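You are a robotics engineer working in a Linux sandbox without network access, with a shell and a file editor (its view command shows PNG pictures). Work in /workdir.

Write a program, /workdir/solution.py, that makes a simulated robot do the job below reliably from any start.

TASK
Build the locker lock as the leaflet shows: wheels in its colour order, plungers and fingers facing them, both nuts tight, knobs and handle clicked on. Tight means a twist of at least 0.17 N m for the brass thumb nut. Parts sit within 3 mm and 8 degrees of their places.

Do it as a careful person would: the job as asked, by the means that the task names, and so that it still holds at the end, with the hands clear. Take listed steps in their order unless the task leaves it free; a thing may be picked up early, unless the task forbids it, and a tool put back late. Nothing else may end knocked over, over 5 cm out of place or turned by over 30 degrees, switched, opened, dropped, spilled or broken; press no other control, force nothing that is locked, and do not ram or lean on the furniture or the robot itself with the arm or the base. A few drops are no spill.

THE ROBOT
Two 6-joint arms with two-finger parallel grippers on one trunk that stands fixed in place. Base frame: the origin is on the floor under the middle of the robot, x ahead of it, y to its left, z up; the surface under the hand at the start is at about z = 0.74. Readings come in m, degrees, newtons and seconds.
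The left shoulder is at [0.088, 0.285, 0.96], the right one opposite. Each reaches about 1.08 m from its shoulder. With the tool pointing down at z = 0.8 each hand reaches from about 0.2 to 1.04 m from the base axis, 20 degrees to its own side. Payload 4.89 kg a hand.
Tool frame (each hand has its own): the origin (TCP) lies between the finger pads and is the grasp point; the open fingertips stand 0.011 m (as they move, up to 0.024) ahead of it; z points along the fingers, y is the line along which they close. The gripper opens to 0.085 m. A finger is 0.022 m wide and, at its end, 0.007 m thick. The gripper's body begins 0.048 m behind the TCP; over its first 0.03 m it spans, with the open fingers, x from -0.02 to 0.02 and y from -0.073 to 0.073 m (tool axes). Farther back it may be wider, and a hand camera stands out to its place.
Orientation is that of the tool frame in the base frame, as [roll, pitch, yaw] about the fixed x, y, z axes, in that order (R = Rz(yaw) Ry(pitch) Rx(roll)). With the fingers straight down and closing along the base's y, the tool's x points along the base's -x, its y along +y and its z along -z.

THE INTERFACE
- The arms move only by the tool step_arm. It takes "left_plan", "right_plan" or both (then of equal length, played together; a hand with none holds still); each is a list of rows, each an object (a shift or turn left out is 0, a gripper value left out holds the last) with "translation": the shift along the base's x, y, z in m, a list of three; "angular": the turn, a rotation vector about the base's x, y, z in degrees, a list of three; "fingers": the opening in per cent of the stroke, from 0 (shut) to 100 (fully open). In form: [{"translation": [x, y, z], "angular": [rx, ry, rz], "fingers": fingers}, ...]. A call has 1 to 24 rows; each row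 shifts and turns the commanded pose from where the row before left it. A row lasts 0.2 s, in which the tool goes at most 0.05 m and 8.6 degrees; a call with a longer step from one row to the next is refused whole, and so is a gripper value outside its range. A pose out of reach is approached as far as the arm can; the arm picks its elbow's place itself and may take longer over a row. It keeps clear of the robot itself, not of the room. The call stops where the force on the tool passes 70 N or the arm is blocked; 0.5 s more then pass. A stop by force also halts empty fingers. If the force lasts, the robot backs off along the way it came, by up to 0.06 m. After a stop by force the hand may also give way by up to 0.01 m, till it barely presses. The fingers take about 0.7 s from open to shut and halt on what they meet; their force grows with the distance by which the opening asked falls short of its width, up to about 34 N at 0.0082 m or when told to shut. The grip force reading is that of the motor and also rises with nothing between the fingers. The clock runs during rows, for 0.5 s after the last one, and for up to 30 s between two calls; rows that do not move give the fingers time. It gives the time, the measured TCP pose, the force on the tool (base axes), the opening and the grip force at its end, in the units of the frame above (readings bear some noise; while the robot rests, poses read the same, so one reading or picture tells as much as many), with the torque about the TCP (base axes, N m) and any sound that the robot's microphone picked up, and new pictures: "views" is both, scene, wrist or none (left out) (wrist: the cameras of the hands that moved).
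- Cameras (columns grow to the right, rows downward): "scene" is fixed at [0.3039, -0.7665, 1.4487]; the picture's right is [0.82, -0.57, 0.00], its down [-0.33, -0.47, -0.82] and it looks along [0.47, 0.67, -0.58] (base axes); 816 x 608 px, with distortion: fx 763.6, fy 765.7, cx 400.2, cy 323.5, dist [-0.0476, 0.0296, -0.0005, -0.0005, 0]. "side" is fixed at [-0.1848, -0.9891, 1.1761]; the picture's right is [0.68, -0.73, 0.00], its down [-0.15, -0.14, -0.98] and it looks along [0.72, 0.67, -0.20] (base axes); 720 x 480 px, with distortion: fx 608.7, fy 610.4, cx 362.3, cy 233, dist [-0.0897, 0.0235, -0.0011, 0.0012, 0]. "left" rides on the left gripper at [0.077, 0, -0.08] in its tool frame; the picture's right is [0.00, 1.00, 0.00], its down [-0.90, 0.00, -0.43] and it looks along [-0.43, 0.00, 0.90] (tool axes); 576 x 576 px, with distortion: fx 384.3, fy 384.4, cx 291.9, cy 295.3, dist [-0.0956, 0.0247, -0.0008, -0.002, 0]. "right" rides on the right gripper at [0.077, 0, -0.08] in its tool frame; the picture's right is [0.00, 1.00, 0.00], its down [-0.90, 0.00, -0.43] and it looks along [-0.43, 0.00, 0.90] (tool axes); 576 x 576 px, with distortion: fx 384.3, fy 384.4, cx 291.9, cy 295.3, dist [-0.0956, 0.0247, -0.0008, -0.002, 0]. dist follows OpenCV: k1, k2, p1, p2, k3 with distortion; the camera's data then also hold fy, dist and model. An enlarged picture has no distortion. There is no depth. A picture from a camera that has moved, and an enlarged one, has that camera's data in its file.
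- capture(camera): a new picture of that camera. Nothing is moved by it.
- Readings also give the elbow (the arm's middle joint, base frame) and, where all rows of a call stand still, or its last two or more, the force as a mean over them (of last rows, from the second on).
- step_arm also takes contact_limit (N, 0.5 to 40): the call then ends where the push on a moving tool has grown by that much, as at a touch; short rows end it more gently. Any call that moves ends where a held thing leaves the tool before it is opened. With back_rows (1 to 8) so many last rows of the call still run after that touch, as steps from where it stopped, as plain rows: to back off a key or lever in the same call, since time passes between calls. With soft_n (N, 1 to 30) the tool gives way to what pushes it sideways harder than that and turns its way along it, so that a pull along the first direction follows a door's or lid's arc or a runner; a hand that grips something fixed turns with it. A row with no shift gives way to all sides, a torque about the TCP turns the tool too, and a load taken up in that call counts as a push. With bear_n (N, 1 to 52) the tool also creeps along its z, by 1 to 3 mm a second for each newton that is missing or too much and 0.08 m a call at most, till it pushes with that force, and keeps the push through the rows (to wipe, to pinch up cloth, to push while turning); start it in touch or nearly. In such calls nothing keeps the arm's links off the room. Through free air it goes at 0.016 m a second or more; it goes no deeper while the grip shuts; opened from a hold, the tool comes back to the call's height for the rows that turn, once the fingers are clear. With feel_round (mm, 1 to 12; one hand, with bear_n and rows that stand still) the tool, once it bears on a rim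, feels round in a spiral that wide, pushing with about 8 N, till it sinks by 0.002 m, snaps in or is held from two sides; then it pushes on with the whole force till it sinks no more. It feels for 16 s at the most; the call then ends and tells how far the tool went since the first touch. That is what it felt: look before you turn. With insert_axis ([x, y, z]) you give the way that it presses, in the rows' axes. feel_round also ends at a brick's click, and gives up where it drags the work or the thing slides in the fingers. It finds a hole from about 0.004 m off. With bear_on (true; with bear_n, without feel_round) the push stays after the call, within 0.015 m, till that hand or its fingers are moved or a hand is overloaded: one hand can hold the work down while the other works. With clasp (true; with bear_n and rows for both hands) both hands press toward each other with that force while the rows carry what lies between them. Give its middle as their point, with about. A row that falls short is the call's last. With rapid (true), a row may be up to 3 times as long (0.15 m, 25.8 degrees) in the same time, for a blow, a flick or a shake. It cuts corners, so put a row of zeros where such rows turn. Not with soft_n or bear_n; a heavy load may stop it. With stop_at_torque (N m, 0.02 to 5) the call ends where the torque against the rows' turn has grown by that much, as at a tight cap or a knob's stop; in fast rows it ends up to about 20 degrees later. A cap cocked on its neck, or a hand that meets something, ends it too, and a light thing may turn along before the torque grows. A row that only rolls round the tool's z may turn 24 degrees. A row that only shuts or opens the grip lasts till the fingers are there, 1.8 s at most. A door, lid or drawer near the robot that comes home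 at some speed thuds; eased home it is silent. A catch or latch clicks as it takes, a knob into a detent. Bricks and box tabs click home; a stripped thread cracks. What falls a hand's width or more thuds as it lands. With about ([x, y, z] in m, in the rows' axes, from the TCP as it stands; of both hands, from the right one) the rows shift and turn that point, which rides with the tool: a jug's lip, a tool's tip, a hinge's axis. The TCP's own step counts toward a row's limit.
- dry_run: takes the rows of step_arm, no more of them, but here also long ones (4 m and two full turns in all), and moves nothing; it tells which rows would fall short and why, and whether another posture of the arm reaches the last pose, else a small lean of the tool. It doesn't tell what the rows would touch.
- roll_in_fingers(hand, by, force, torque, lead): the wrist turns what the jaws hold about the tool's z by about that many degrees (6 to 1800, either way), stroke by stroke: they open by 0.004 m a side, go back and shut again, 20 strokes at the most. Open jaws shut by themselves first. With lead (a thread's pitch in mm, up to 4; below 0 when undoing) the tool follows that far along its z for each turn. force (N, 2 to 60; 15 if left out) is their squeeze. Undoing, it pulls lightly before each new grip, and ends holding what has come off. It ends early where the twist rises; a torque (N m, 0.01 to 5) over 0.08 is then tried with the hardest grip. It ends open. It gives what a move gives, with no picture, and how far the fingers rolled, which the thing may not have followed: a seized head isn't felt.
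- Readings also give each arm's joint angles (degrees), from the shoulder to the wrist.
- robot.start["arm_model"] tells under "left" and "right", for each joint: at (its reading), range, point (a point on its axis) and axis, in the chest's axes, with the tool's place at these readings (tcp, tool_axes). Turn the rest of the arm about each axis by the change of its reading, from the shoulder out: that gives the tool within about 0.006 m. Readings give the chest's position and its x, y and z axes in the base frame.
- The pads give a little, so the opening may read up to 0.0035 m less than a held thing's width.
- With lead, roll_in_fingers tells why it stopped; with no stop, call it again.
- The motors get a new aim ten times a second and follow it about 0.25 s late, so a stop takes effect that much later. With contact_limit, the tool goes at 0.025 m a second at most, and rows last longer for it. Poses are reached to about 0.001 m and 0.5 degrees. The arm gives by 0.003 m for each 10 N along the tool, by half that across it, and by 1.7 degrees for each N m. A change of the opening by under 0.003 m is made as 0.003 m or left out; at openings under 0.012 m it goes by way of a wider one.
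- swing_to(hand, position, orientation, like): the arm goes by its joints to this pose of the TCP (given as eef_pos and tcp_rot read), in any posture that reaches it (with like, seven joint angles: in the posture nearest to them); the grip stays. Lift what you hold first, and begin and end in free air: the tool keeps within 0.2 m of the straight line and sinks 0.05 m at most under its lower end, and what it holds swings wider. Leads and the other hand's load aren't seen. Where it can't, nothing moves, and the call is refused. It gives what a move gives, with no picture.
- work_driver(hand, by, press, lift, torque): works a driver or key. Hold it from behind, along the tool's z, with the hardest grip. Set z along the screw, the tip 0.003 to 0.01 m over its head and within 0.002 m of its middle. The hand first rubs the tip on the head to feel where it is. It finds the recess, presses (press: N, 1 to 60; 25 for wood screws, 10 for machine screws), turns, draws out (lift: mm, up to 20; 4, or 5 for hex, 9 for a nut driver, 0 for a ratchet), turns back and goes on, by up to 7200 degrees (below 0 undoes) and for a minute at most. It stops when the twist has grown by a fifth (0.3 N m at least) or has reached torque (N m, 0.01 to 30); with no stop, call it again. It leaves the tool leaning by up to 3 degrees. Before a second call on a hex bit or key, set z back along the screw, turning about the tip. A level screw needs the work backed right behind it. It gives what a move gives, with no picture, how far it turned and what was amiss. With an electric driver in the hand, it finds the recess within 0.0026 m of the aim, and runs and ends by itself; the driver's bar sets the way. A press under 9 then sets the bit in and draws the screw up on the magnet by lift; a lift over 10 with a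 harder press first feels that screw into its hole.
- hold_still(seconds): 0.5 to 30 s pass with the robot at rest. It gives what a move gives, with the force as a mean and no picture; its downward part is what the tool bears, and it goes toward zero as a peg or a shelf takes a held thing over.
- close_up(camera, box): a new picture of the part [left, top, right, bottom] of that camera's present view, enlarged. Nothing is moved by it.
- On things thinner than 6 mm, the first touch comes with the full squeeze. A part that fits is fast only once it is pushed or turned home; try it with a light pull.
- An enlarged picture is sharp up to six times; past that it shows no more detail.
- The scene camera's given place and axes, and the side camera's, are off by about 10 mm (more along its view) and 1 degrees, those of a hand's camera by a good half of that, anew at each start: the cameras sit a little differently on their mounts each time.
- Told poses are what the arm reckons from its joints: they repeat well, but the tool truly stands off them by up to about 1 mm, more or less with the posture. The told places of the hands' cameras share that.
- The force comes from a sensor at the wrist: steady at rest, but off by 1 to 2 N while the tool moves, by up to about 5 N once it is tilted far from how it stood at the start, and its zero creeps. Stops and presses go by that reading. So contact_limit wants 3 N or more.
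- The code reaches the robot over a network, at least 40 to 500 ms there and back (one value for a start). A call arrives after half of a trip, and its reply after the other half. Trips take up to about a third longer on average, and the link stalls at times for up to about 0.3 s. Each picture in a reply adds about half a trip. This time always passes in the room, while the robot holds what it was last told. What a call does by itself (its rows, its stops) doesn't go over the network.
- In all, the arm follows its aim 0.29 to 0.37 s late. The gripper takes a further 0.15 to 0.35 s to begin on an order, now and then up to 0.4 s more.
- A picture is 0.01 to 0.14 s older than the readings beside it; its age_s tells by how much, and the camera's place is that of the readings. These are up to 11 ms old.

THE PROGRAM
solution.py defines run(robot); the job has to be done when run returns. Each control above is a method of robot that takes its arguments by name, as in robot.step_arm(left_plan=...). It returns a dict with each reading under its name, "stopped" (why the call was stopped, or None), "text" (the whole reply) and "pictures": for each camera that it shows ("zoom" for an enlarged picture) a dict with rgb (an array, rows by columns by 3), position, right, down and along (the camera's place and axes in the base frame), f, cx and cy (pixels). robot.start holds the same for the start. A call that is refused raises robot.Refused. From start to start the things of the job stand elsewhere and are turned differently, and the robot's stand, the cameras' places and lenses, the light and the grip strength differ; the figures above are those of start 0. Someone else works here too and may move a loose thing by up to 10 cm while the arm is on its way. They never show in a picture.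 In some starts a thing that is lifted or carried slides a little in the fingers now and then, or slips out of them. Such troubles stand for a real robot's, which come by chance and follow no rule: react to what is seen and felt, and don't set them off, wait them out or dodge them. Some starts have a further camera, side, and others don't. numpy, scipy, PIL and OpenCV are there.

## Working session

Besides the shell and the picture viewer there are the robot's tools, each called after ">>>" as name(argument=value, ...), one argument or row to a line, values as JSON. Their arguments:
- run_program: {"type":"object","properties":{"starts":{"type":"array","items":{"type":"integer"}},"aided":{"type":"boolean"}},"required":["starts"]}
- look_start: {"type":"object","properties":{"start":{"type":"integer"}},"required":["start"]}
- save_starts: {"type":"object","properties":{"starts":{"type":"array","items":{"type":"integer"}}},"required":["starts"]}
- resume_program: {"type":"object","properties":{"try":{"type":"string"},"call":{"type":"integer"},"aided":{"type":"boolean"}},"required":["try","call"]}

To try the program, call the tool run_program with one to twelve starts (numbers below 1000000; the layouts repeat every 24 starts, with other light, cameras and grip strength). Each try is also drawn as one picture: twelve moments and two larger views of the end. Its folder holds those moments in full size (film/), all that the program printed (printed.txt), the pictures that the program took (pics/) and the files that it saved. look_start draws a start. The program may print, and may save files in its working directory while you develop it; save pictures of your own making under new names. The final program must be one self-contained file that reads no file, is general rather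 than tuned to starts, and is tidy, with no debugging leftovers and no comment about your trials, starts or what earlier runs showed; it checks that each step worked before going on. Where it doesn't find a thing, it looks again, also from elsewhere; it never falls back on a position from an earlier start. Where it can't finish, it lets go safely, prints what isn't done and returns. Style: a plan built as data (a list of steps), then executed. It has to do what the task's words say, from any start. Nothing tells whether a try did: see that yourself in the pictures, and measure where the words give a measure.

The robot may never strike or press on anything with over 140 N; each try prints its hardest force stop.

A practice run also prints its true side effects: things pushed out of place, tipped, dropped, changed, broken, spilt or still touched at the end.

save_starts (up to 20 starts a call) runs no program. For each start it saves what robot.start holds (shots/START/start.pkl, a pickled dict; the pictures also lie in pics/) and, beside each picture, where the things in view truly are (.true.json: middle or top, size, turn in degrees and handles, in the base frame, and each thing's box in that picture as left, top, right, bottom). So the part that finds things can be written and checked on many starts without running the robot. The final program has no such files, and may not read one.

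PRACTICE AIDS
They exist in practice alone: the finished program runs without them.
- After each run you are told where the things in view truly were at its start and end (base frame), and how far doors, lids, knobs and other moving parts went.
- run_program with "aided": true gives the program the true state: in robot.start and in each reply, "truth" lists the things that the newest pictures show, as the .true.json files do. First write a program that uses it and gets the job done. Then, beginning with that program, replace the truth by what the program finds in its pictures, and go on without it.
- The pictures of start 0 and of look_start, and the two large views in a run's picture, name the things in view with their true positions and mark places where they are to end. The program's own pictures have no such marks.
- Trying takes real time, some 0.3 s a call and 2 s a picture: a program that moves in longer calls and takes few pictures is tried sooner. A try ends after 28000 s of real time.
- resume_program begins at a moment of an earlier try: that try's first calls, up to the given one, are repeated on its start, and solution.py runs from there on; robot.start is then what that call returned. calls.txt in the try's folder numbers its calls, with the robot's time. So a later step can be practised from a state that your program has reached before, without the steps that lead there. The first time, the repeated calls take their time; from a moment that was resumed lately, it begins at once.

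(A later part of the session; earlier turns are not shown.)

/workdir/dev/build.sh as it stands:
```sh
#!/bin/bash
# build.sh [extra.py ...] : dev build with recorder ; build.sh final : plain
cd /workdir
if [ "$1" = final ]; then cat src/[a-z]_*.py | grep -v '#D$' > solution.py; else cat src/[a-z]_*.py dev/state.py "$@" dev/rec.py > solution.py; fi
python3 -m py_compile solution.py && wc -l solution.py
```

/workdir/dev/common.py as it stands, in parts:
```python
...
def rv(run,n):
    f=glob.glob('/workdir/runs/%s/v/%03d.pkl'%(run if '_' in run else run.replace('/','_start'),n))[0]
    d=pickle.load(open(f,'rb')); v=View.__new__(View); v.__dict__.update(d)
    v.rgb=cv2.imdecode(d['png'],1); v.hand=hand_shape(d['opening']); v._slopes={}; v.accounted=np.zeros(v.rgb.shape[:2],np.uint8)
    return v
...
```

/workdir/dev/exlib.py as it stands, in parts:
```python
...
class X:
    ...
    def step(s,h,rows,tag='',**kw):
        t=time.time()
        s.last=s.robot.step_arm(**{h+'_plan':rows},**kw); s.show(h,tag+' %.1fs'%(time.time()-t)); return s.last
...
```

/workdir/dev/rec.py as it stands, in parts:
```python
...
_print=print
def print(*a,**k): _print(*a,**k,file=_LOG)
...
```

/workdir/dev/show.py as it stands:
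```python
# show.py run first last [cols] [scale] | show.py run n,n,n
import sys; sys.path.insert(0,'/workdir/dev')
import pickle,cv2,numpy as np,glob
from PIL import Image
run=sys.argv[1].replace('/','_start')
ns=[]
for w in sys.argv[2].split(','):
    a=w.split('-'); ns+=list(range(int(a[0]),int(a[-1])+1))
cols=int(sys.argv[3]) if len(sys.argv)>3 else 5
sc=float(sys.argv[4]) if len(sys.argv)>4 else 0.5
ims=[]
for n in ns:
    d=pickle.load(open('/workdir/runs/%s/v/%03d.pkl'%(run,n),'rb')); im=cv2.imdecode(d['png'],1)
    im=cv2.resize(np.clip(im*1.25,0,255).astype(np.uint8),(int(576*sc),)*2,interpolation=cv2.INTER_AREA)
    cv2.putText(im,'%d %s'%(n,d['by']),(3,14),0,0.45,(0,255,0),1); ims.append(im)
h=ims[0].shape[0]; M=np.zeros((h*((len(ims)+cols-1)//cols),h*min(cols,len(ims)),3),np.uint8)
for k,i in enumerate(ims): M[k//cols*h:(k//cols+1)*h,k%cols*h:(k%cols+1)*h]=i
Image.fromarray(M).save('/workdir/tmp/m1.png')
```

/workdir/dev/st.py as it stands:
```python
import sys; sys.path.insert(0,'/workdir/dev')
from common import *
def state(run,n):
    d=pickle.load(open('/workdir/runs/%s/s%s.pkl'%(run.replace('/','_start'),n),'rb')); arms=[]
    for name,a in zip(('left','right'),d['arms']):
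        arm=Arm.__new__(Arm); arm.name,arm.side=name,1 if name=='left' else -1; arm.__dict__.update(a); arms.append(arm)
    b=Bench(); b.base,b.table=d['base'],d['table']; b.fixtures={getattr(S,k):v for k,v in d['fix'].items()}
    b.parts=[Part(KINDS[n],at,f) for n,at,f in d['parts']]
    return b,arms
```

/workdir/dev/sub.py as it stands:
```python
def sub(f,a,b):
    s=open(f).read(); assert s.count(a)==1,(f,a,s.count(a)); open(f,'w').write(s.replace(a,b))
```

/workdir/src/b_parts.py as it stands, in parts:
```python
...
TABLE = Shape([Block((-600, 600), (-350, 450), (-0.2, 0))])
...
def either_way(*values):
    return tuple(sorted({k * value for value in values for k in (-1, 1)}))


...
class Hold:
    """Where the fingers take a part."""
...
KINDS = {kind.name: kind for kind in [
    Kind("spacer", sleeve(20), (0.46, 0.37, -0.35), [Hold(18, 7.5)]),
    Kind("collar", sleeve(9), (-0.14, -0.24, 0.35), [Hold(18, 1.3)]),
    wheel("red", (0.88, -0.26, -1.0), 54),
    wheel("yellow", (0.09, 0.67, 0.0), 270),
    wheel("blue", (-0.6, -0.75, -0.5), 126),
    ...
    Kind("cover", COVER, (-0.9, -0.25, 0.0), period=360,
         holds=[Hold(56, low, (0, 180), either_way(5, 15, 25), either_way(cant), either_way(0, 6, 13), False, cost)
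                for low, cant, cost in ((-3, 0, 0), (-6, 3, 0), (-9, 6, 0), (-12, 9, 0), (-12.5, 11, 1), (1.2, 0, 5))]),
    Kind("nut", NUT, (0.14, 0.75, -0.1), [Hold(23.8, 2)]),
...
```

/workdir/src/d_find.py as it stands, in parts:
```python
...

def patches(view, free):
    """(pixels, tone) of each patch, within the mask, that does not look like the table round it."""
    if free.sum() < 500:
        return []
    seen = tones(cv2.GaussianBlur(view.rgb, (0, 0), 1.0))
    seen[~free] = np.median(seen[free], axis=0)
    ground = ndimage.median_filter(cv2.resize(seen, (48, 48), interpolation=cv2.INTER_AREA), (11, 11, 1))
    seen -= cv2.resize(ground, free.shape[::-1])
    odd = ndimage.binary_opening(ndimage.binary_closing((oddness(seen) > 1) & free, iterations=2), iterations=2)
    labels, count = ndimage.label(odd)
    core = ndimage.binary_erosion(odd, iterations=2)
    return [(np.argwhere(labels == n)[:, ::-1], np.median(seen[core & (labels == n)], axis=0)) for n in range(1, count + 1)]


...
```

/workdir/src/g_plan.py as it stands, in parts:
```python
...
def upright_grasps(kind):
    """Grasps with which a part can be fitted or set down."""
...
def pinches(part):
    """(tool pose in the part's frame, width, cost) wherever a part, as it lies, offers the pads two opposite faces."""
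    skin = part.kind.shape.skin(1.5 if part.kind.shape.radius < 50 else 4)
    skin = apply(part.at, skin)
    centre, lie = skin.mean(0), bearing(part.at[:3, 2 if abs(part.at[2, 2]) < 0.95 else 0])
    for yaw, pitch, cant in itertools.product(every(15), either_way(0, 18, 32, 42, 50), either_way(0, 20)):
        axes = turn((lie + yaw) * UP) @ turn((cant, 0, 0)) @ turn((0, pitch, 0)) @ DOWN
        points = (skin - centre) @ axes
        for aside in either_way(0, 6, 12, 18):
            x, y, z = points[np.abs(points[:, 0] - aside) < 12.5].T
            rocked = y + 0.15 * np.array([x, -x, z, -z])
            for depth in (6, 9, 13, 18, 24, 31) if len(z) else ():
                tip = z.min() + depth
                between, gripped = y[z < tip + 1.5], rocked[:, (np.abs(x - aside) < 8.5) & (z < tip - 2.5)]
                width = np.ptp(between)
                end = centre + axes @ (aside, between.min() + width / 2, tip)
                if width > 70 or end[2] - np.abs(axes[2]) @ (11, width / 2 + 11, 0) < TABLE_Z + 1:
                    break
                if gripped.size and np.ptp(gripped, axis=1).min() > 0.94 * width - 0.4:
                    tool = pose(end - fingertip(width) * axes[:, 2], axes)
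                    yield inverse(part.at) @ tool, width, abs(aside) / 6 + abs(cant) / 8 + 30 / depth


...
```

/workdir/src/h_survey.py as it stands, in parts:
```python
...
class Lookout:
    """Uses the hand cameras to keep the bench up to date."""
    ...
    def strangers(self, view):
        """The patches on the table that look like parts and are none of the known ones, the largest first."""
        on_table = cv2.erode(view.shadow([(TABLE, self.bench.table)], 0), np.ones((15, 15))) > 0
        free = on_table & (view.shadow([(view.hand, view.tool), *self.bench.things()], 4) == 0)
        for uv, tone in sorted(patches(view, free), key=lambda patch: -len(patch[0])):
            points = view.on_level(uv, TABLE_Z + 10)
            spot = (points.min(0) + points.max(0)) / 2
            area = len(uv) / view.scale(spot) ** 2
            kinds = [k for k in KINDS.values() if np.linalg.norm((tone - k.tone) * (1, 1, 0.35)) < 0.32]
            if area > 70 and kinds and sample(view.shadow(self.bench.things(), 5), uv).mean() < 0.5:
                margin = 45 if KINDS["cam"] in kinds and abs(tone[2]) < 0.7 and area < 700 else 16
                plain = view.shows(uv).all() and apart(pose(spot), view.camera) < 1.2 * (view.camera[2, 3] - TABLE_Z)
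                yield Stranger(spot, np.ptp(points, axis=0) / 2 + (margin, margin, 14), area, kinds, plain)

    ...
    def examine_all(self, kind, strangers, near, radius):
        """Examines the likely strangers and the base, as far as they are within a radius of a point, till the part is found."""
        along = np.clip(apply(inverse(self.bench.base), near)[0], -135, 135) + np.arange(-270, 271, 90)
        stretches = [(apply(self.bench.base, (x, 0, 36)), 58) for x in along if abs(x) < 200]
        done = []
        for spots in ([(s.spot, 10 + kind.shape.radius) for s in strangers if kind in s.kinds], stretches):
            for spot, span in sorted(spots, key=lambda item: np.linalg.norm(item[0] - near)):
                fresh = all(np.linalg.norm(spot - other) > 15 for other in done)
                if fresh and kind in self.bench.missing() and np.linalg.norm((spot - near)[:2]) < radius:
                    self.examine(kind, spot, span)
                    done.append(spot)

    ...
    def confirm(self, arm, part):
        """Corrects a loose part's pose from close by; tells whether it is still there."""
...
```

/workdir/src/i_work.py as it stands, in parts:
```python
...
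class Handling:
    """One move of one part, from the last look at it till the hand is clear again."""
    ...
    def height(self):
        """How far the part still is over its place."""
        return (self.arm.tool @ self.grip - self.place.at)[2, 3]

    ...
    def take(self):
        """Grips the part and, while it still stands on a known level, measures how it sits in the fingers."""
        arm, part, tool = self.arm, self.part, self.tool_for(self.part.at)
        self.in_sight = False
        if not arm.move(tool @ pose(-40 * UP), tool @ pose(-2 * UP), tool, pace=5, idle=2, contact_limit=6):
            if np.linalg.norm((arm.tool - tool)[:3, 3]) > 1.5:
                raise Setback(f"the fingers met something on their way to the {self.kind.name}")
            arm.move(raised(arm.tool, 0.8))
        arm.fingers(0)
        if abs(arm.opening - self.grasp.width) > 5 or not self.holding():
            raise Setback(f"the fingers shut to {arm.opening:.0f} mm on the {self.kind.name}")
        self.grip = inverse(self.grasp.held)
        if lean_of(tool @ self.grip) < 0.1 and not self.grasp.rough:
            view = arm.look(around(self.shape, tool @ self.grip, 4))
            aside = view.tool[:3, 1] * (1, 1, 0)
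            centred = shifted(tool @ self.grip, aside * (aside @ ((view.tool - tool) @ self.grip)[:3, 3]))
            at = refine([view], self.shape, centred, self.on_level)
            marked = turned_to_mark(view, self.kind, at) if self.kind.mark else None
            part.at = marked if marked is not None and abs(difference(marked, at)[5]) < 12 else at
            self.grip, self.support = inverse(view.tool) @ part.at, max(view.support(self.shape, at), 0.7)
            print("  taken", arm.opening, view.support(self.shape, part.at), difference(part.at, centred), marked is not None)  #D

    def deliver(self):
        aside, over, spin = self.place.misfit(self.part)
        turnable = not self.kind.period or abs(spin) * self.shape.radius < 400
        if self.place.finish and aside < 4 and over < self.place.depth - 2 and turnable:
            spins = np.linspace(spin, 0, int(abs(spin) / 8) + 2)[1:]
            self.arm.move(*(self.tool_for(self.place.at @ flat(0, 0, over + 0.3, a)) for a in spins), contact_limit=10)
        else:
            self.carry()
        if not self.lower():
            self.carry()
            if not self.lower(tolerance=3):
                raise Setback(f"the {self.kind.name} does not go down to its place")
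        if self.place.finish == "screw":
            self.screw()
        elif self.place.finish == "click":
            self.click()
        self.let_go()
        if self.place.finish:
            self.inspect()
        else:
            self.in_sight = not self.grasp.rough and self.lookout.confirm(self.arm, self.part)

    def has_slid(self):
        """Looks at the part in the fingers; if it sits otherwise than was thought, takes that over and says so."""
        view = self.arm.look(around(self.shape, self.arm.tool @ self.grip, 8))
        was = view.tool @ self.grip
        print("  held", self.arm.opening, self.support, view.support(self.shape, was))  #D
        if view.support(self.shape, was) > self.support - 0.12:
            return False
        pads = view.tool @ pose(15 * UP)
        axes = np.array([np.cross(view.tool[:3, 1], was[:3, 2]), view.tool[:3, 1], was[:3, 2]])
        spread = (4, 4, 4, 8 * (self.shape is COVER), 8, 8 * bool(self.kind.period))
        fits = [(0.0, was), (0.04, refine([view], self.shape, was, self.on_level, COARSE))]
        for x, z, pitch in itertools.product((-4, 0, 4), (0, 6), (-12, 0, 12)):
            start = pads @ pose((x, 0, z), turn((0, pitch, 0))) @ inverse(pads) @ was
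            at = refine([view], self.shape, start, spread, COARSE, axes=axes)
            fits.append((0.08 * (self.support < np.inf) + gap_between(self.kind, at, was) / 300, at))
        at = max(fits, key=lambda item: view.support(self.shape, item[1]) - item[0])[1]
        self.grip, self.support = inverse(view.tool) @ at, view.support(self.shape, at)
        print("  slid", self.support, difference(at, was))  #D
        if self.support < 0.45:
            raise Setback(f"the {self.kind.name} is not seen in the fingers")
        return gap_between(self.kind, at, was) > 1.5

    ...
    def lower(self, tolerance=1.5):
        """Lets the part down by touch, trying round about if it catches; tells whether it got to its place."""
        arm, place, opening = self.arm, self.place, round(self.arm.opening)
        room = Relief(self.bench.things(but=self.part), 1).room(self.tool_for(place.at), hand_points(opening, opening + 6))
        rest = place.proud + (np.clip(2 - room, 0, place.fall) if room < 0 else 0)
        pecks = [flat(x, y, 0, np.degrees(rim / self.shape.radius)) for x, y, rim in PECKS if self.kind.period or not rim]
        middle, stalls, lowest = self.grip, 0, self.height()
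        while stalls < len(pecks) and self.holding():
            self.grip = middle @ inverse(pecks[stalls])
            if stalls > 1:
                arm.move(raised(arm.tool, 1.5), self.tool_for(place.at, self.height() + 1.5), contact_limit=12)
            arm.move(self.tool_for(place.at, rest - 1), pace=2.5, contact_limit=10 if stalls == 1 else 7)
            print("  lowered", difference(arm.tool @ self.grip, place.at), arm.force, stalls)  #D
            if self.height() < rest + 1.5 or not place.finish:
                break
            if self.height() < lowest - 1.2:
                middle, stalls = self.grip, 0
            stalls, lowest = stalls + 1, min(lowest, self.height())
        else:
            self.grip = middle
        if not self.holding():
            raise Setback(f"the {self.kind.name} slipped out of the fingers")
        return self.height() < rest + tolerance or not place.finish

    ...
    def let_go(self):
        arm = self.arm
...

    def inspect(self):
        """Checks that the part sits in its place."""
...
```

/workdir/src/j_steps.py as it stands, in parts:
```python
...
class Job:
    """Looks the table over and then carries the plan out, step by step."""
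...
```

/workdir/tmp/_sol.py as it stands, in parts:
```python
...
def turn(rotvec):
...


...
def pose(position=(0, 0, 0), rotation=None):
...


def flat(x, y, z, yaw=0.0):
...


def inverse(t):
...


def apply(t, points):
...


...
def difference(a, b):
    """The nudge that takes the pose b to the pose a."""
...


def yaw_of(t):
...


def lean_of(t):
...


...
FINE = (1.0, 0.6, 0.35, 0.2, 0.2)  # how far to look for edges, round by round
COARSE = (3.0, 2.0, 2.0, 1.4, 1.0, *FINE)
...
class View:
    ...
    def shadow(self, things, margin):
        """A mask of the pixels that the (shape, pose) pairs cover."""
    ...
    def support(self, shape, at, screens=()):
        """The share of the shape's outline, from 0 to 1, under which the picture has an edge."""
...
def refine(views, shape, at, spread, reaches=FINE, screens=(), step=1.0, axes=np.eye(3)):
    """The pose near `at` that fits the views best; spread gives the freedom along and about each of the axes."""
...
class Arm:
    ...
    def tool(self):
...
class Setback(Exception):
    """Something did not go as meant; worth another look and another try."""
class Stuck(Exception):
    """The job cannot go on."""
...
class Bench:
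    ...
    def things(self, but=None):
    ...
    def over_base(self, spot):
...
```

```bash
cd /workdir && python3 dev/show.py 016/3 222,228,229,235,236,246,248,250 4 0.6; cat dev/pfit.py; ls dev/g*.py; cat dev/g4.py
```

```text
from common import *
import common
def circle_n(x,y,z,r,step):
    a=np.linspace(0,2*np.pi,48,endpoint=False);c,s=np.cos(a),np.sin(a)
    return np.column_stack([x+r*c,y+r*s,z+0*a,-s,c,0*a])
def segment_n(a,b,step):
    a,b=np.asarray(a,float),np.asarray(b,float);L=np.linalg.norm(b-a);n=3 if L<3.71 else 8 if L<9.37 else 20 if L<43.3 else 80
    t=(np.arange(n)[:,None]+.5)/n
    return np.hstack([a+t*(b-a),np.tile((b-a)/L,(n,1))])
S.circle=circle_n;S.segment=segment_n
def pfit(P,sig,sights,reaches):
    """P: dict name->value ; sig: dict name->prior sd ; sights: list of (view, fn(P)->(shape,in_camera))"""
    names=list(sig);P0=dict(P)
    class Spy(dict):
        def __getitem__(s,k): s.used.add(k); return dict.__getitem__(s,k)
    for reach in reaches:
        rows=[]
        for view,fn in sights:
            sp=Spy(P);sp.used=set();shape,T=fn(sp);eye=inverse(T)[:3,3]
            E=shape.edges(eye,1);uv=view.pixels(apply(T,E[:,:3]))
            ok=view.shows(uv)&~shape.hides(E[:,:3],eye)&~view.screened(apply(view.camera@T,E[:,:3]))
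            if ok.sum()<5: continue
            al=view.pixels(apply(T,E[:,:3]+.05*E[:,3:]))-uv;n=al[:,::-1]*(1,-1)/(np.linalg.norm(al,axis=1,keepdims=True)+1e-9)
            uv,n=uv[ok],n[ok]
            px=max(1.2,reach*view.k[0,0]/np.median(apply(T,E[ok,:3])[:,2]))
            off,clear=nearest_edges(view,uv,n,px)
            J=np.zeros((len(uv),len(names)))
            for i,k in enumerate(names):
                if k in sp.used:
                    Q=dict(P);Q[k]+=.01;s2,T2=fn(Q);E2=s2.edges(eye,1)
                    if len(E2)==len(E): J[:,i]=((view.pixels(apply(T2,E2[ok,:3]))-uv)*n).sum(1)/.01
            rows.append(np.column_stack([clear,off/px,J/px]))
        t=np.vstack(rows);c,o,J=t[:,0],t[:,1],t[:,2:];ch=np.zeros(len(names))
        w0=np.array([sig[k]**-2. for k in names]);x=np.array([P[k]-P0[k] for k in names])
        for wd in (1.5,.8,.5,.5):
            W=J.T*c/(1+((o-J@ch)/wd)**2);ch=np.linalg.solve(W@J+np.diag(w0),W@o-x*w0)
        for k,d in zip(names,ch):P[k]+=d
    return P
def vec(P,n): return np.array([P[n+str(i)] for i in range(6)])
def addvec(P,sig,n,sd,val=np.zeros(6)):
    for i in range(6):
        P.setdefault(n+str(i),val[i])
        if sd[i]: sig[n+str(i)]=sd[i]
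def base(P):
    f=P['floor']
    def pin(x,y,h): return Lathe([(P['pr'],f),(P['pr'],h-P['ptl']),(P['ptr'],h)],x,y)
    s=[Block((-P['plx'],P['plx']),(-P['ply'],P['ply']),(0,P['plz'])),Block((-P['rx'],P['rx']),(-P['ry'],P['ry']),(P['plz'],f))]
    rz=(f,P['rz']);t=P['rt']
    s+=[Block((-P['rx'],P['rx']),(-P['ry'],t-P['ry']),rz),Block((-P['rx'],P['cam']-P['gap']),(P['ry'],P['ry']-t),rz),Block((P['rx'],P['cam']+P['gap']),(P['ry'],P['ry']-t),rz)]
    s+=[Block((k*P['rx'],k*(P['rx']-t)),(-P['ry'],P['ry']),rz) for k in (-1,1)]
    s+=[Lathe([(P['pr'],f),(P['sr'],P['sh']-1),(P['sr']-1,P['sh'])],k*P['stud'],0) for k in (-1,1)]
    W=[P['w2']+k*P['pitch'] for k in (-1,0,1)]
    s+=[pin(x,0,P['wh']) for x in W]+[pin(P['cam'],0,P['ch'])]+[pin(P['fx']+k*P['fp'],P['fy'],P['fh']) for k in (-1,1)]
    a,b,w,y,z=P['sa'],P['sb'],P['sw'],P['sy'],(f,P['sz'])
    for x in W:
        for k in (-1,1):
            s+=[Block((x+k*a,x+k*(a+w)),(y-b-w,y+b+w),z),Block((x-a-w,x+a+w),(y+k*b,y+k*(b+w)),z)]
    return Shape(s,[(i*P['scx'],j*P['scy'],P['scz'],P['scr']) for i in (-1,1) for j in (-1,1)])
BP=dict(floor=24,pr=3,ptl=3,ptr=2,plx=171,ply=66,plz=21,rx=162,ry=51.5,rz=31,rt=3,cam=92.5,gap=9,sr=3,sh=60,stud=149,w2=-36.5,pitch=62,wh=53,ch=53,fx=-36.5,fp=82,fy=-34,fh=39,sa=8.3,sb=6.4,sw=3,sy=34.5,sz=29,scx=159,scy=60,scz=22.5,scr=4)
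def ring(P,n): return Shape([Lathe([(P[n+'r'],0.3),(P[n+'r'],P[n+'h']-P[n+'c']),(P[n+'r']-P[n+'c'],P[n+'h'])])],[(0,0,P[n+'h'],P[n+'k'])])
def cover(P): return Shape([Block((-P['cvx'],P['cvx']),(-P['cvy'],P['cvy']),(0,6))],[(k*P['cvs'],0,6,P['cvr']) for k in (-1,1)]+[(x,0,6,P['cvR']) for x in (P['cv2']-P['cvp'],P['cv2'],P['cv2']+P['cvp'],P['cvc'])])
dev/g1.py
dev/g2.py
dev/g3.py
dev/g4.py
from pfit import *
from scipy.optimize import least_squares
P=pickle.load(open('/workdir/tmp/P1.pkl','rb'))
M=nudged(np.eye(4),vec(P,'m'))
def V(n,m=M,k='zoom'): return View(pic('/workdir/runs/005_start24/pics/%03d_%s.png'%(n,k)),m)
def mp(u,v): return (575-(u%391)/.68,575-(v%391)/.68)
# left mount from clicked points with known positions
L=[((735,240,748.8),[(84,(157,165)),(87,(543,181))]),((932,470,770),[(94,(1737,122))]),((977,115,770),[(99,(174,509)),(102,(527,519))]),((962,26,770),[(104,(952,511)),(107,(1306,521))]),((678,145,758),[])]
def res(x): return np.concatenate([V_[n].pixels(apply(inverse(V_[n].told@nudged(np.eye(4),x)),p))-mp(*uv) for p,o in L for n,uv in o]+[x/[1,1,1,.1,.1,.1]])
V_={n:V(n,None) for p,o in L for n,uv in o}
x=least_squares(res,np.zeros(6)).x;print('left mount',x,res(x));ML=nudged(np.eye(4),x)
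def knob(P): return Shape([Lathe([(P['r0'],0),(P['r0'],P['z1']),(P['r2'],P['z2']),(P['r3'],20)]),Block((-P['mw'],P['mw']),(P['my0'],P['my1']),(20,20.4))])
def nut(P): return Shape([Lathe([(P['r0'],0),(P['r0'],P['h']-.6),(P['r0']-.6,P['h'])])],[(0,0,P['h'],P['k'])])
def cam(P): return Shape([Lathe([(P['r0'],0),(P['r0'],P['h0'])]),Lathe([(P['r1'],P['h0']),(P['r1'],P['h'])]),Block((-P['w'],P['w']),(10,P['l']),(0,P['t']))],[(0,0,P['h'],P['k'])])
def handle(P): return Shape([Lathe([(P['r0'],0),(P['r0'],P['h1']),(P['r1'],P['h0'])]),Block((-P['w'],P['w']),(P['l0'],P['l']),(P['t'],P['h']))])
def collar(P): return Shape([Lathe([(P['r0'],0.3),(P['r0'],P['h']-.6),(P['r0']-.6,P['h'])])],[(0,0,P['h'],P['k']),(0,0,P['h']+.01,P['k2'])])
def wheel(P): return Shape([Lathe([(P['r0'],0),(P['r0'],P['h0'])]),Lathe([(P['r1'],P['h0']),(P['r1'],P['h']-.8),(P['r1']-.8,P['h'])])],[(0,0,P['h'],P['k'])],[((P['n'],k*P['nw'],P['h0']),(18.5,k*P['nw'],P['h0'])) for k in(-1,1)]+[((P['n'],-P['nw'],P['h0']),(P['n'],P['nw'],P['h0']))])
def spring(P): return Shape([Block((-P['w'],P['w']),(-P['d'],P['d']),(0,P['h'])),Block((-P['p'],P['p']),(-P['l'],-P['d']),(P['pz']-P['p'],P['pz']+P['p']))])
def fence(P): return Shape([Block((-P['l'],P['l']),(-P['w'],P['w']),(0,P['h']))]+[Block((k*P['fp']-P['p'],k*P['fp']+P['p']),(P['w'],P['fl']),(P['z0'],P['z1'])) for k in(-1,0,1)],[(k*P['hx'],0,P['h'],P['k']) for k in(-1,1)])
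jobs=[(knob,dict(r0=12.6,z1=11,r2=12,z2=17,r3=10.3,mw=1,my0=2.5,my1=11),(44,46),M,flat(716,-22.5,740,2)),
(nut,dict(r0=12.6,h=12,k=3.4),(54,56),M,flat(781.8,-274.7,740)),
(cam,dict(r0=13,h0=7,r1=6.6,h=39,w=7.5,l=61,t=4,k=3.3),(59,61),M,flat(847.4,-503.6,740,4)),
(handle,dict(r0=11,h1=12,r1=9.5,h0=15,w=5.5,l0=-22,l=26,t=15,h=28),(59,64,66),M,flat(909.5,-470.5,740,56.7-90)),
(collar,dict(r0=9,h=9,k=4.5,k2=3.4),(84,87),ML,flat(735,240,740)),
(wheel,dict(r0=19,h0=5,r1=6.6,h=30,k=3.3,n=14,nw=2.5),(99,102),ML,flat(977,115,740,93+126)),
(wheel,dict(r0=19,h0=5,r1=6.6,h=30,k=3.3,n=14,nw=2.5),(104,107),ML,flat(962,26,740,-15+54)),
(spring,dict(w=8,d=6,h=18,p=1.8,l=15,pz=11.5),(89,92),ML,flat(682.3,146.2,740,-75)),
(fence,dict(l=92,w=8,h=14,fp=62,p=2,fl=14,z0=8.5,z1=13.5,hx=82,k=3.5),(109,110,111,113,114,115),ML,flat(1038.8,369,740,110))]
ims=[]
for fn,Q,ns,m,T0 in jobs:
    names=list(Q);sig={};addvec(Q,sig,'B',[5,5,1,0,0,3])
    for n in ns: addvec(Q,sig,'v%d_'%n,[.3,.3,.3,0,0,0])
    VV={n:V(n,m) for n in ns}
    sights=[(VV[n],lambda P,n=n:(fn(P),inverse(VV[n].camera@nudged(np.eye(4),vec(P,'v%d_'%n)))@nudged(T0,vec(P,'B')))) for n in ns]
    pfit(Q,sig,sights,[1.5,1,.7]);sig.update({k:.7 for k in names});pfit(Q,sig,sights,[1,.7,.7,.5,.5,.3,.3,.2,.2])
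    print(fn.__name__,{k:round(float(Q[k]),2) for k in names},vec(Q,'B'))
    for v,f in (sights[-2:] if fn in(handle,spring,knob) else sights[1:2] if fn is fence else sights[:1]):
        s,T=f(Q);ims.append(draw(v,[(s,v.camera@T)]));ims[-1]=np.where((cv2.dilate(((ims[-1]==(0,255,0)).all(2)).astype(np.uint8),np.ones((2,2)))>0)[...,None],np.uint8([0,255,0]),ims[-1])
grid(ims,'/workdir/tmp/m1.png',4,.8)
# base ends
P.update(rx=168,plx=174);VV={n:V(n,None) for n in (23,25,28,30,32,34,38,40)}
B0=flat(848.96,29.39,740,-89.29)
sights=[(VV[n],lambda P,n=n:(base(P),inverse(VV[n].told@M@nudged(np.eye(4),vec(P,'v%d_'%n)))@nudged(B0,vec(P,'B')))) for n in VV]
ks=('rx','plx','rt','ry','ply','plz','rz')
pfit(P,{k:1 for k in ks},sights,[1,.7,.5,.3,.3]);print({k:P[k] for k in ks})
v=V(2,M,'right');v2=V(1,M,'right');v3=V(3,ML,'left')
a=v.on_level((154,286),740);b=v.on_level((514,281),740);print(a,b,np.linalg.norm(a-b),v2.on_level((750-576,497),740),v3.on_level((1496-1152,277),740))
for o in ([(v,(507,550)),(v3,(1450-1152,565))],[(v,(406,541)),(v3,(1356-1152,541))],[(v,(265,543)),(v3,(1213-1152,540))],[(v,(399,362)),(v3,(1369-1152,356))]): print(tri(o))
v=V(1,ML,'left');v2=V(2,ML,'left')
def sp(v,u,w):
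    p=cv2.undistortPoints(np.array([[[575-(u%489)/.85,575-(w%489)/.85]]]),v.k,np.array([-0.0956,0.0247,-0.0008,-0.002,0]),P=v.k)[0,0];return v.on_level(p,740)
print('table left',sp(v,22,480),sp(v,57,295),sp(v,88,180),sp(v2,1108,152),sp(v2,980,480))
v=V(5,M,'right');print('table right',sp(v,1955,880),sp(v,1882,650));v=V(3,M,'right');print(sp(v,870,650))
```

View /workdir/tmp/m1.png

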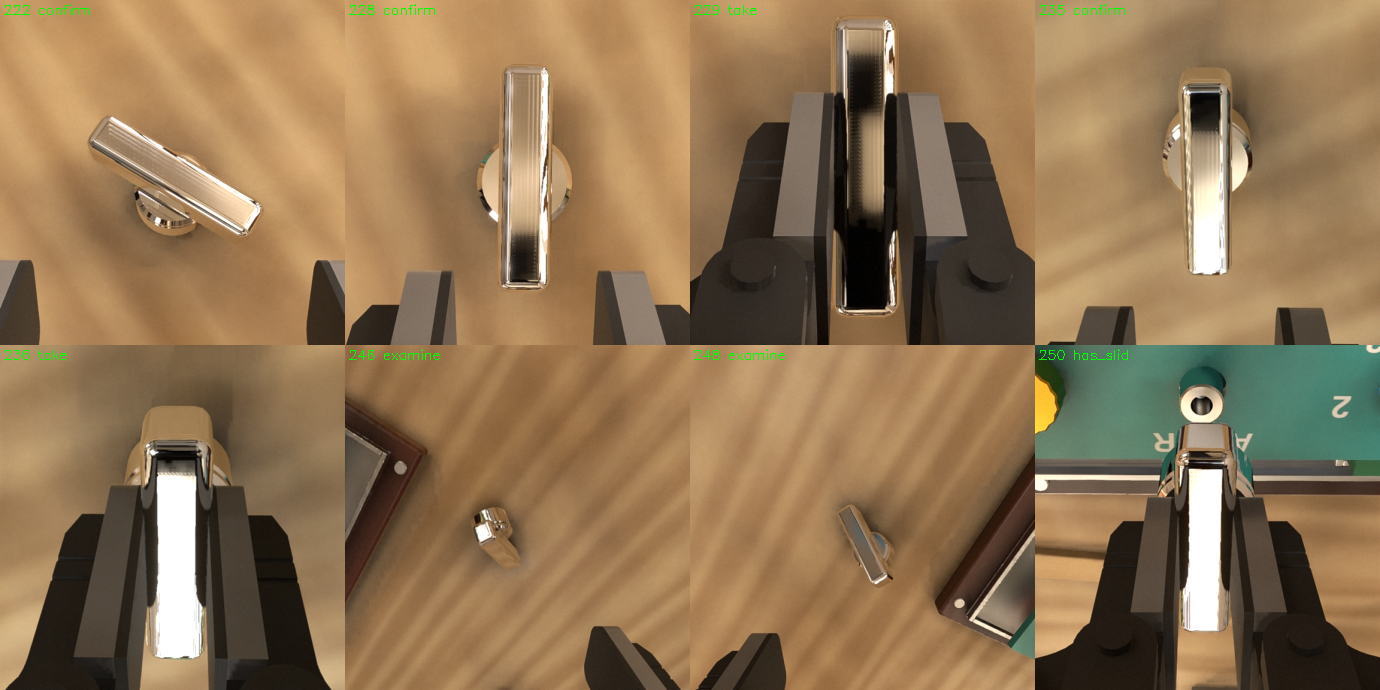

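```bash
cd /workdir && cat > dev/seg.sh <<'E'
#!/bin/bash
# seg.sh run "from regex" "to regex" [max lines]
awk "/$2/{p=1} p&&/$3/{exit} p" /workdir/runs/${1/\//_start}/log.txt | grep -v "close_up\|  try" | sed -E 's/(\.[0-9]{2})[0-9]+/\1/g; s/ +/ /g; s/step_arm //; s/_plan//; s/^(#[0-9]+) [0-9.+]+ /\1 /; s/ t=[0-9.]+//; s/ M\[[^]]*\]//; s/contact_limit/cl/; s/the force on the tool changed by as much as was asked.*/touch/' | tr -d "'," | cut -c1-170 | head -${4:-60}
E
chmod +x dev/seg.sh; dev/seg.sh 016/13 "^MOVE fence" "examine fence"; grep -n "patch.*nut" runs/016_start13/log.txt | cut -c1-150; dev/seg.sh 016/12 "^MOVE yellow" "  left"
```

```text
MOVE fence left 12.02 None 10.00 26.0 
#322 {right: 17} [370.9 -309.3 999.6] [179.9 -0.2 -179.9] F[0.5 -0.7 -0.5] w19.2/0.0 
#323 {left: 20} [1001.0 356.0 830.4] [169.9 -0.2 81.6] F[0.2 -0.5 -0.7] w26.2/0.1 
 view 122 by confirm
 confirm fence 0.95 [-0.43 -0.04 0. 0. 0. -0.21] False
#325 {left: 16 cl: 6} [1012.3 354.5 766.6] [170.0 -0.2 81.1] F[0.2 -0.3 -0.3] w26.2/0.0 
#326 {left: 1} [1012.7 354.6 767.5] [169.9 -0.2 81.1] F[1.4 -0.4 1.8] w16.0/38.5 
#327 {left: 3 cl: 15} [1011.8 354.4 781.1] [170.1 -0.1 81.1] F[0.3 -0.2 -4.0] w16.0/38.8 
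#328 {left: 24} [679.7 43.1 795.8] [179.9 0.0 90.0] F[0.0 -0.4 -2.9] w16.0/38.7 
#329 {left: 2} [679.8 43.3 793.6] [179.9 0.0 90.0] F[0.1 -0.7 -2.5] w16.0/38.0 
 view 123 by has_slid
 held 16.0 inf 0.83
 slid 0.88 [-0.1 -0.7 -2.67 -0.34 -0. -0.02]
#331 {left: 6} [679.6 44.0 796.4] [179.9 0.0 90.0] F[-0.2 -1.1 -2.7] w16.0/38.7 
 view 124 by has_slid
 held 16.0 0.88 0.87
#333 {left: 4 cl: 7} [679.7 44.1 787.7] [179.9 0.0 90.0] F[0.0 -0.6 -2.7] w16.0/39.0 
 aimed [ 0.04 0.42 21.14 -0.34 -0.1 -0.16]
#334 {left: 11 cl: 7} [679.7 43.9 778.1] [180.0 -0.2 90.1] F[0.2 -1.0 -3.0] w16.0/38.7 stopped in row 7 (left hand): touch
 lowered [-0.04 0.32 11.59 -0.14 -0. -0.06] [ 0.2 -1. -3. ] 0
#335 {left: 1} [679.9 43.9 778.4] [180.0 -0.2 90.1] F[0.1 -1.0 -2.9] w16.0/38.6 
#336 {left: 1} [679.9 43.7 778.9] [180.0 -0.2 90.1] F[0.0 -0.7 -0.3] w22.4/0.1 
#337 {left: 6} [679.8 43.8 843.4] [179.9 -0.2 90.1] F[-0.2 -0.8 -0.2] w22.4/0.1 
 view 125 by confirm
 confirm fence 0.69 [ 1.93 -0.32 0. 0. 0. -1.34] False
MOVE fence right 2.03 seat 0.0 26.0 
#339 {left: 17} [369.2 309.9 998.1] [-179.9 -0.1 -180.0] F[0.3 -0.8 -0.1] w22.4/0.0 
#340 {right: 17} [684.2 90.2 836.7] [179.8 0.0 -91.2] F[1.0 0.0 -0.5] w26.2/0.1 
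 view 126 by confirm
 confirm fence 0.70 [-1.05 -0.41 0. 0. 0. 0.38] False
#342 {right: 17 cl: 6} [683.5 90.1 775.7] [179.8 0.0 -90.7] F[1.1 -0.1 0.5] w26.2/0.0 stopped in row 15 (right hand): touch
#343 {right: 5} [683.0 89.6 815.9] [179.8 0.0 -90.7] F[0.6 -0.8 -0.6] w26.2/0.0 
SETBACK the fingers met something on their way to the fence
#344 {right: 17} [369.4 -309.4 999.1] [179.9 -0.3 179.8] F[0.6 -0.7 -0.8] w26.2/0.1 
#345 {left: 13} [650.2 77.7 1004.1] [-180.0 7.7 149.9] F[0.4 -0.6 -0.6] w85.1/0.0 
 view 127 by seek
#347 {left: 14} [654.5 21.5 995.7] [-172.1 1.5 -140.0] F[0.0 -0.7 -0.1] w85.1/0.0 
 view 128 by seek
#349 {left: 24} [693.9 57.0 882.8] [172.1 -0.8 59.5] F[0.1 -0.2 -0.4] w85.1/0.0 
#350 {left: 2} [694.0 57.0 882.9] [172.1 -0.8 59.5] F[0.3 -0.3 -0.3] w85.1/0.1 
 view 129 by examine
#352 {left: 17} [684.4 55.8 893.4] [179.9 8.0 149.6] F[0.4 -0.6 -0.4] w85.1/0.0 
 view 130 by examine
#354 {left: 17} [685.7 46.4 882.2] [-171.9 -0.7 -120.4] F[0.1 -0.3 -0.2] w85.1/0.1 
 view 131 by examine
82:  patch [726.84  36.32] 572 ('nut', array([728.25,  36.47]), 0)
132:  patch [ 599.43 -381.2 ] 720 ('nut', array([ 599.46, -383.57]), 0)
MOVE yellow wheel left 1.50 seat 0.0 23.0 
#172 {left: 16} [682.8 246.7 838.9] [180.0 0.2 -164.7] F[-0.2 0.7 -0.2] w23.1/0.0 
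 view 77 by confirm
 confirm yellow wheel 0.89 [-0.33 -0.02 0. 0. 0. 0. ] True
#174 {left: 16 cl: 6} [682.6 246.3 773.0] [180.0 0.2 -164.7] F[-0.5 0.9 0.2] w23.1/0.1 
#175 {left: 1} [682.6 246.3 773.0] [180.0 0.2 -164.7] F[-0.4 1.1 0.3] w12.8/23.4 
 view 78 by take
 taken 12.8 0.92 [-0.03 0.07 0. 0. 0. 0. ] True
#177 {left: 3 cl: 15} [682.4 246.1 788.0] [180.0 0.2 -164.7] F[-0.5 0.7 -0.4] w12.8/23.8 
#178 {left: 17} [849.6 116.0 835.6] [180.0 0.3 157.2] F[-0.7 1.4 -0.3] w12.8/23.5 
 view 79 by has_slid
 held 12.8 0.92 0.42
 slid 0.83 [ 0.47 -0.18 4.16 -0.73 -1.74 -0. ]
#180 {left: 6} [850.3 115.9 831.5] [-179.8 -1.8 157.2] F[-0.2 0.3 0.0] w12.8/23.4 
 view 80 by has_slid
 held 12.8 0.83 0.83
 view 81 by true_arm
 base [ 0.36 -0.04] 0.86
#183 {left: 4 cl: 7} [851.5 115.2 822.1] [-179.9 -1.8 157.2] F[-0.9 0.1 0.2] w12.8/23.7 
 aimed [ 0.26 -0.32 22.59 -0.05 0.06 -0.04]
#184 {left: 11 cl: 7} [851.1 115.6 800.3] [-179.9 -1.7 157.2] F[-1.4 1.8 3.4] w12.8/23.8 
 lowered [-0.09 0.06 0.79 -0.09 -0.03 -0.04] [-1.4 1.8 3.4] 0
#185 {left: 1} [851.1 115.6 800.4] [-179.8 -1.8 157.2] F[-0.5 1.5 0.5] w12.8/23.4 
#186 {left: 1} [851.1 115.6 800.4] [-179.9 -1.8 157.2] F[-0.5 1.3 0.0] w19.1/0.1 
#187 {left: 6} [853.7 115.4 865.8] [-179.9 -1.8 157.2] F[-0.4 0.1 -1.0] w19.1/0.0 
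 view 82 by inspect
```

```bash
cd /workdir && export OMP_NUM_THREADS=1 && python3 - <<'E'
import sys,re; sys.path.insert(0,'dev')
from sub import sub
sub('src/g_plan.py',"> 0.94 * width - 0.4","> 0.975 * width - 0.5")
sub('src/b_parts.py','''         holds=[Hold(56, low, (0, 180), either_way(5, 15, 25), either_way(cant), either_way(0, 6, 13), False, cost)
                for low, cant, cost in ((-3, 0, 0), (-6, 3, 0), (-9, 6, 0), (-12, 9, 0), (-12.5, 11, 1), (1.2, 0, 5))]),''','''         holds=[Hold(56, low, (0, 180), either_way(5, 15, 25), either_way(cant), either_way(skew), False, cost + skew / 2)
                for low, cant, cost in ((-3, 0, 0), (-6, 3, 0), (-9, 6, 0), (-12, 9, 0), (-12.5, 11, 1), (1.2, 0, 5))
                for skew in (0, 5, 11)]),''')
f='src/i_work.py'
sub(f,'''            at = refine([view], self.shape, centred, self.on_level)
            marked''','''            swing = yaw_of(self.grasp.come @ self.grip)
            starts = [centred @ flat(0, 0, 0, -left) for left in np.linspace(0, swing, int(abs(swing) / 2) + 1)]
            fits = [refine([view], self.shape, start, self.on_level, COARSE if starts[1:] else FINE) for start in starts]
            at = max(fits, key=lambda at: view.support(self.shape, at))
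            marked''')
sub(f,'''        self.let_go()
        if self.place.finish:
            self.inspect()
        else:
            self.in_sight = not self.grasp.rough and self.lookout.confirm(self.arm, self.part)''','''        standing = not self.grasp.rough and self.height() < 3
        self.let_go()
        if self.place.finish:
            self.inspect()
        else:
            self.in_sight = standing and self.lookout.confirm(self.arm, self.part)''')
sub(f,"contact_limit=10 if stalls == 1 else 7)","contact_limit=10 if stalls else 7)")
sub(f,'''        for x, z, pitch in itertools.product((-4, 0, 4), (0, 6), (-12, 0, 12)):
            start = pads @ pose((x, 0, z), turn((0, pitch, 0))) @ inverse(pads) @ was
            at = refine([view], self.shape, start, spread, COARSE, axes=axes)
''','''        reaches = (10, 7, 5, 4) * (self.shape.radius > 50) + COARSE
        for x, z, pitch in itertools.product((-4, 0, 4), (-5, 0, 5), (-12, 0, 12)):
            start = pads @ pose((x, 0, z), turn((0, pitch, 0))) @ inverse(pads) @ was
            at = refine([view], self.shape, start, spread, reaches, axes=axes)
''')
E
cat > tmp/t2.py <<'E'
import sys,time,types; sys.path.insert(0,'dev')
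from st import *
K=KINDS['cover']
g=[g for g in upright_grasps(K) if abs(180-lean_of(g.held)-42)<.01 and abs(apply(g.held,(0,0,15))[0]-2)<3]
for n in (144,156):
    v=rv('016/12',n)
    for gr in g:
        if lean_of(v.tool@inverse(gr.held))<5 and abs(yaw_of(v.tool@inverse(gr.held))+90)<10: break
    h=Handling.__new__(Handling); h.arm=types.SimpleNamespace(look=lambda p:v,tool=v.tool,opening=v.opening); h.kind=K;h.shape=K.shape;h.grip=inverse(gr.held);h.support=np.inf;h.on_level=(1.5,1.5,0,0,0,3)
    t=time.time();h.has_slid();print(time.time()-t,[t for t in v.truth if 'cover' in t['name']],apply(v.tool@h.grip,K.shape.middle),lean_of(v.tool@h.grip))
E
python3 tmp/t2.py
```

```text
  held 58.4 inf 0.1609542999346443Traceback (most recent call last):
  File "/workdir/tmp/t2.py", line 10, in <module>
    t=time.time();h.has_slid();print(time.time()-t,[t for t in v.truth if 'cover' in t['name']],apply(v.tool@h.grip,K.shape.middle),lean_of(v.tool@h.grip))
                  ~~~~~~~~~~^^
  File "/workdir/tmp/_sol.py", line 1642, in has_slid
    reaches = (10, 7, 5, 4) * (self.shape.radius > 50) + COARSE
              ~~~~~~~~~~~~~~^~~~~~~~~~~~~~~~~~~~~~~~~~
TypeError: can't multiply sequence by non-int of type 'numpy.bool'
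```

```bash
cd /workdir && export OMP_NUM_THREADS=1 && python3 - <<'E'
import sys,re; sys.path.insert(0,'dev')
from sub import sub
sub('src/i_work.py',"(10, 7, 5, 4) * (self.shape.radius > 50) + COARSE","(10, 7, 5, 4, *COARSE) if self.shape.radius > 50 else COARSE")
E
python3 tmp/t2.py; dev/seg.sh 016/3 "^MOVE cover" "^MOVE nut" 300 | grep -v "w85\|w84" | head -30
```

```text
  held 58.4 inf 0.1609542999346443
  slid 0.5690607295408117 [ 1.57  0.6  11.39 19.   -4.98  3.  ]
1.2557766437530518 [{'name': 'teal lock cover', 'centre': [0.849, 0.081, 0.814], 'size': [0.326, 0.056, 0.006], 'yaw': -81.0, 'tilt': 2, 'foot_top_z': [0.805, 0.823]}] [851.64  80.7  827.  ] 19.830788881893398
  held 56.7 inf 0.19257582783038288
  slid 0.9941829514602111 [-1.39  5.58 -2.07 -0.95  3.84  5.29]
1.2352900505065918 [{'name': 'teal lock cover', 'centre': [0.849, 0.075, 0.812], 'size': [0.326, 0.056, 0.006], 'yaw': -85.0, 'tilt': 5, 'foot_top_z': [0.805, 0.82]}] [848.55  75.74 812.7 ] 4.063502502871692
MOVE cover right 3.45 seat 36.0 66.0 
#351 {right: 18} [960.4 -143.5 826.6] [179.8 -36.0 84.3] F[-0.1 0.1 -1.1] w66.0/0.0 
 view 149 by confirm
 confirm cover 0.99 [ 0.24 -0.23 0. 0. 0. -0.09] False
#353 {right: 16 cl: 6} [964.5 -105.5 774.0] [179.8 -36.0 84.3] F[0.2 -0.9 -0.4] w66.0/0.1 
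#354 {right: 1} [964.6 -105.6 774.3] [179.7 -36.0 84.3] F[-0.2 -1.6 0.1] w56.0/35.7 
 view 150 by take
 taken 56.0 1.0 [ 0.03 -0.36 0. -0. 0. 0.05] False
#356 {right: 3 cl: 15} [964.7 -105.4 788.6] [179.7 -35.9 84.3] F[0.6 -1.2 -3.9] w56.0/35.5 
#357 {right: 24} [732.3 93.9 795.1] [179.8 -36.2 90.1] F[0.3 -1.1 -1.9] w45.6/0.0 stopped in row 24 (right hand): the held thing left the tool; the commanded pose is now 
#358 {right: 5} [732.2 70.3 827.3] [179.8 -36.2 90.0] F[0.3 -1.3 -1.9] w0.0/29.1 
SETBACK the right arm was stopped on its way: stopped in row 24 (right hand): the held thing left the tool; the commanded pose is now the measured one
#359 {right: 18} [369.7 -308.6 1000.0] [179.9 0.1 -179.9] F[0.6 0.3 0.1] w0.0/29.4 
 view 151 by seek
 view 152 by seek
 view 153 by examine
 view 154 by examine
 view 155 by examine
 examine cover [849.89 104.05 776. ] 58 0.38 [797.81 128.87 754.51] 172.49 -61.33
 view 156 by examine
 view 157 by examine
 view 158 by examine
 examine cover [849.76 194.05 776. ] 58 0.47 [790.86 130.4 743.07] 175.87 98.71
 view 159 by examine
 view 160 by examine
 view 161 by examine
 examine cover [790.86 130.4 743.07] 18 0.49 [788.06 116.83 749.57] 167.20 -88.79
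 view 162 by examine
 view 163 by examine
 view 164 by examine
```

```bash
cd /workdir && export OMP_NUM_THREADS=1 && python3 - <<'E'
import sys,re; sys.path.insert(0,'dev')
from sub import sub
sub('src/i_work.py','''        self.grip, self.support = inverse(view.tool) @ at, view.support(self.shape, at)
        print("  slid", self.support, difference(at, was))  #D
        if self.support < 0.45:
            raise Setback(f"the {self.kind.name} is not seen in the fingers")
''','''        print("  slid", view.support(self.shape, at), difference(at, was))  #D
        if view.support(self.shape, at) < 0.66 * min(self.support, 0.9):
            if self.place.finish:
                raise Setback(f"the {self.kind.name} cannot be made out in the fingers")
            return False
        self.grip, self.support = inverse(view.tool) @ at, max(view.support(self.shape, at), 0.7)
''')
from st import *
b,arms=state('016/3',14); b.parts=[p for p in b.parts if p.kind.name!='cover']
L=Lookout(b,arms)
for n in (151,152):
    v=rv('016/3',n)
    on_table = cv2.erode(v.shadow([(TABLE, b.table)], 0), np.ones((15, 15))) > 0
    free = on_table & (v.shadow([(v.hand, v.tool), *b.things()], 4) == 0)
    print([(len(uv),t) for uv,t in patches(v,free) if len(uv)>100])
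    print([(s.spot,round(s.area),[k.name for k in s.kinds]) for s in L.strangers(v)])
E
python3 dev/show.py 016/3 151,152 2 0.6
```

```text
[(21727, array([-0.53, -0.15,  0.01], dtype=float32))]
[(array([732.69,  89.78, 750.  ]), 19746, ['click spring'])]
[(23309, array([-0.49, -0.12, -0.02], dtype=float32))]
[(array([736.37, 113.5 , 750.  ]), 21662, ['click spring'])]
```

View /workdir/tmp/m1.png

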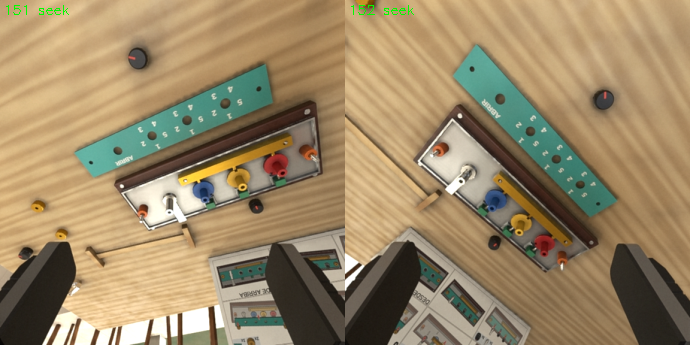

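```bash
cd /workdir && export OMP_NUM_THREADS=1 && python3 - <<'E'
import sys,re; sys.path.insert(0,'dev')
from sub import sub
f='src/h_survey.py'
sub(f,"kinds = [k for k in KINDS.values() if np.linalg.norm((tone - k.tone) * (1, 1, 0.35)) < 0.32]","kinds = [kind for kind in KINDS.values() if may_show(kind, tone)]")
sub(f,"for s in strangers if kind in s.kinds]","for s in strangers if kind in s.kinds or self.swerve]")
sub('src/d_find.py','''def patches(view, free):''','''def may_show(kind, tone):
    """Whether a part may have this tone, as it is or paled by a sheen."""
    return np.linalg.norm((tone - np.outer((1, 0.8, 0.6), kind.tone)) * (1, 1, 0.35), axis=1).min() < 0.32


def patches(view, free):''')
E
cat > dev/drops.py <<'E'

# ---- dev: opens the fingers on purpose near the end of a carry, to practise the recovery
import random as _rnd
MOST_TRIES=8
_DROP={'armed':False}
_fit=Job.fit
def _drop_fit(self,step):
    if step.tries==1: _DROP['armed']=_rnd.random()<DROP_P.get(step.name.split()[-1],0.3)
    try:
        if step.tries==MOST_TRIES: raise Stuck('tries')
        _fit(self,step)
    except Stuck as why:
        print('SKIPPED',step.name,why); _print('SKIPPED',step.name,why)
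        self.plan[:]=[s for s in self.plan if s is not step]; self.bench.wanted.remove(KINDS[step.name])
        raise
Job.fit=_drop_fit
_travel=Lookout.travel
def _drop_travel(self,arm,goal,opening=None,load=None):
    if load and _DROP['armed'] and self.bench.over_base(goal[:3,3]):
        _DROP['armed']=False
        play=arm.play
        def p(rows,**o):
            moving=[i for i,r in enumerate(rows) if np.linalg.norm(r.get('translation',(0,0,0))[:2])>0.005]
            k=moving[max(0,len(moving)-_rnd.randint(1,4))] if moving else 0
            rows=list(rows); rows[k]=dict(rows[k],fingers=min(100,100*(arm.opening+14)/85))
            print('DROP',load.kind.name,k,len(rows))
            return play(rows,**o)
        arm.play=p
        try: _travel(self,arm,goal,opening,load)
        finally: del arm.play
    else: _travel(self,arm,goal,opening,load)
Lookout.travel=_drop_travel
DROP_P={'cam':0.6,'fence':0.6,'cover':0.5,'handle':0.5,'collar':0.25,'spacer':0.3}
E
dev/build.sh dev/drops.py
```

```text
1993 solution.py
```

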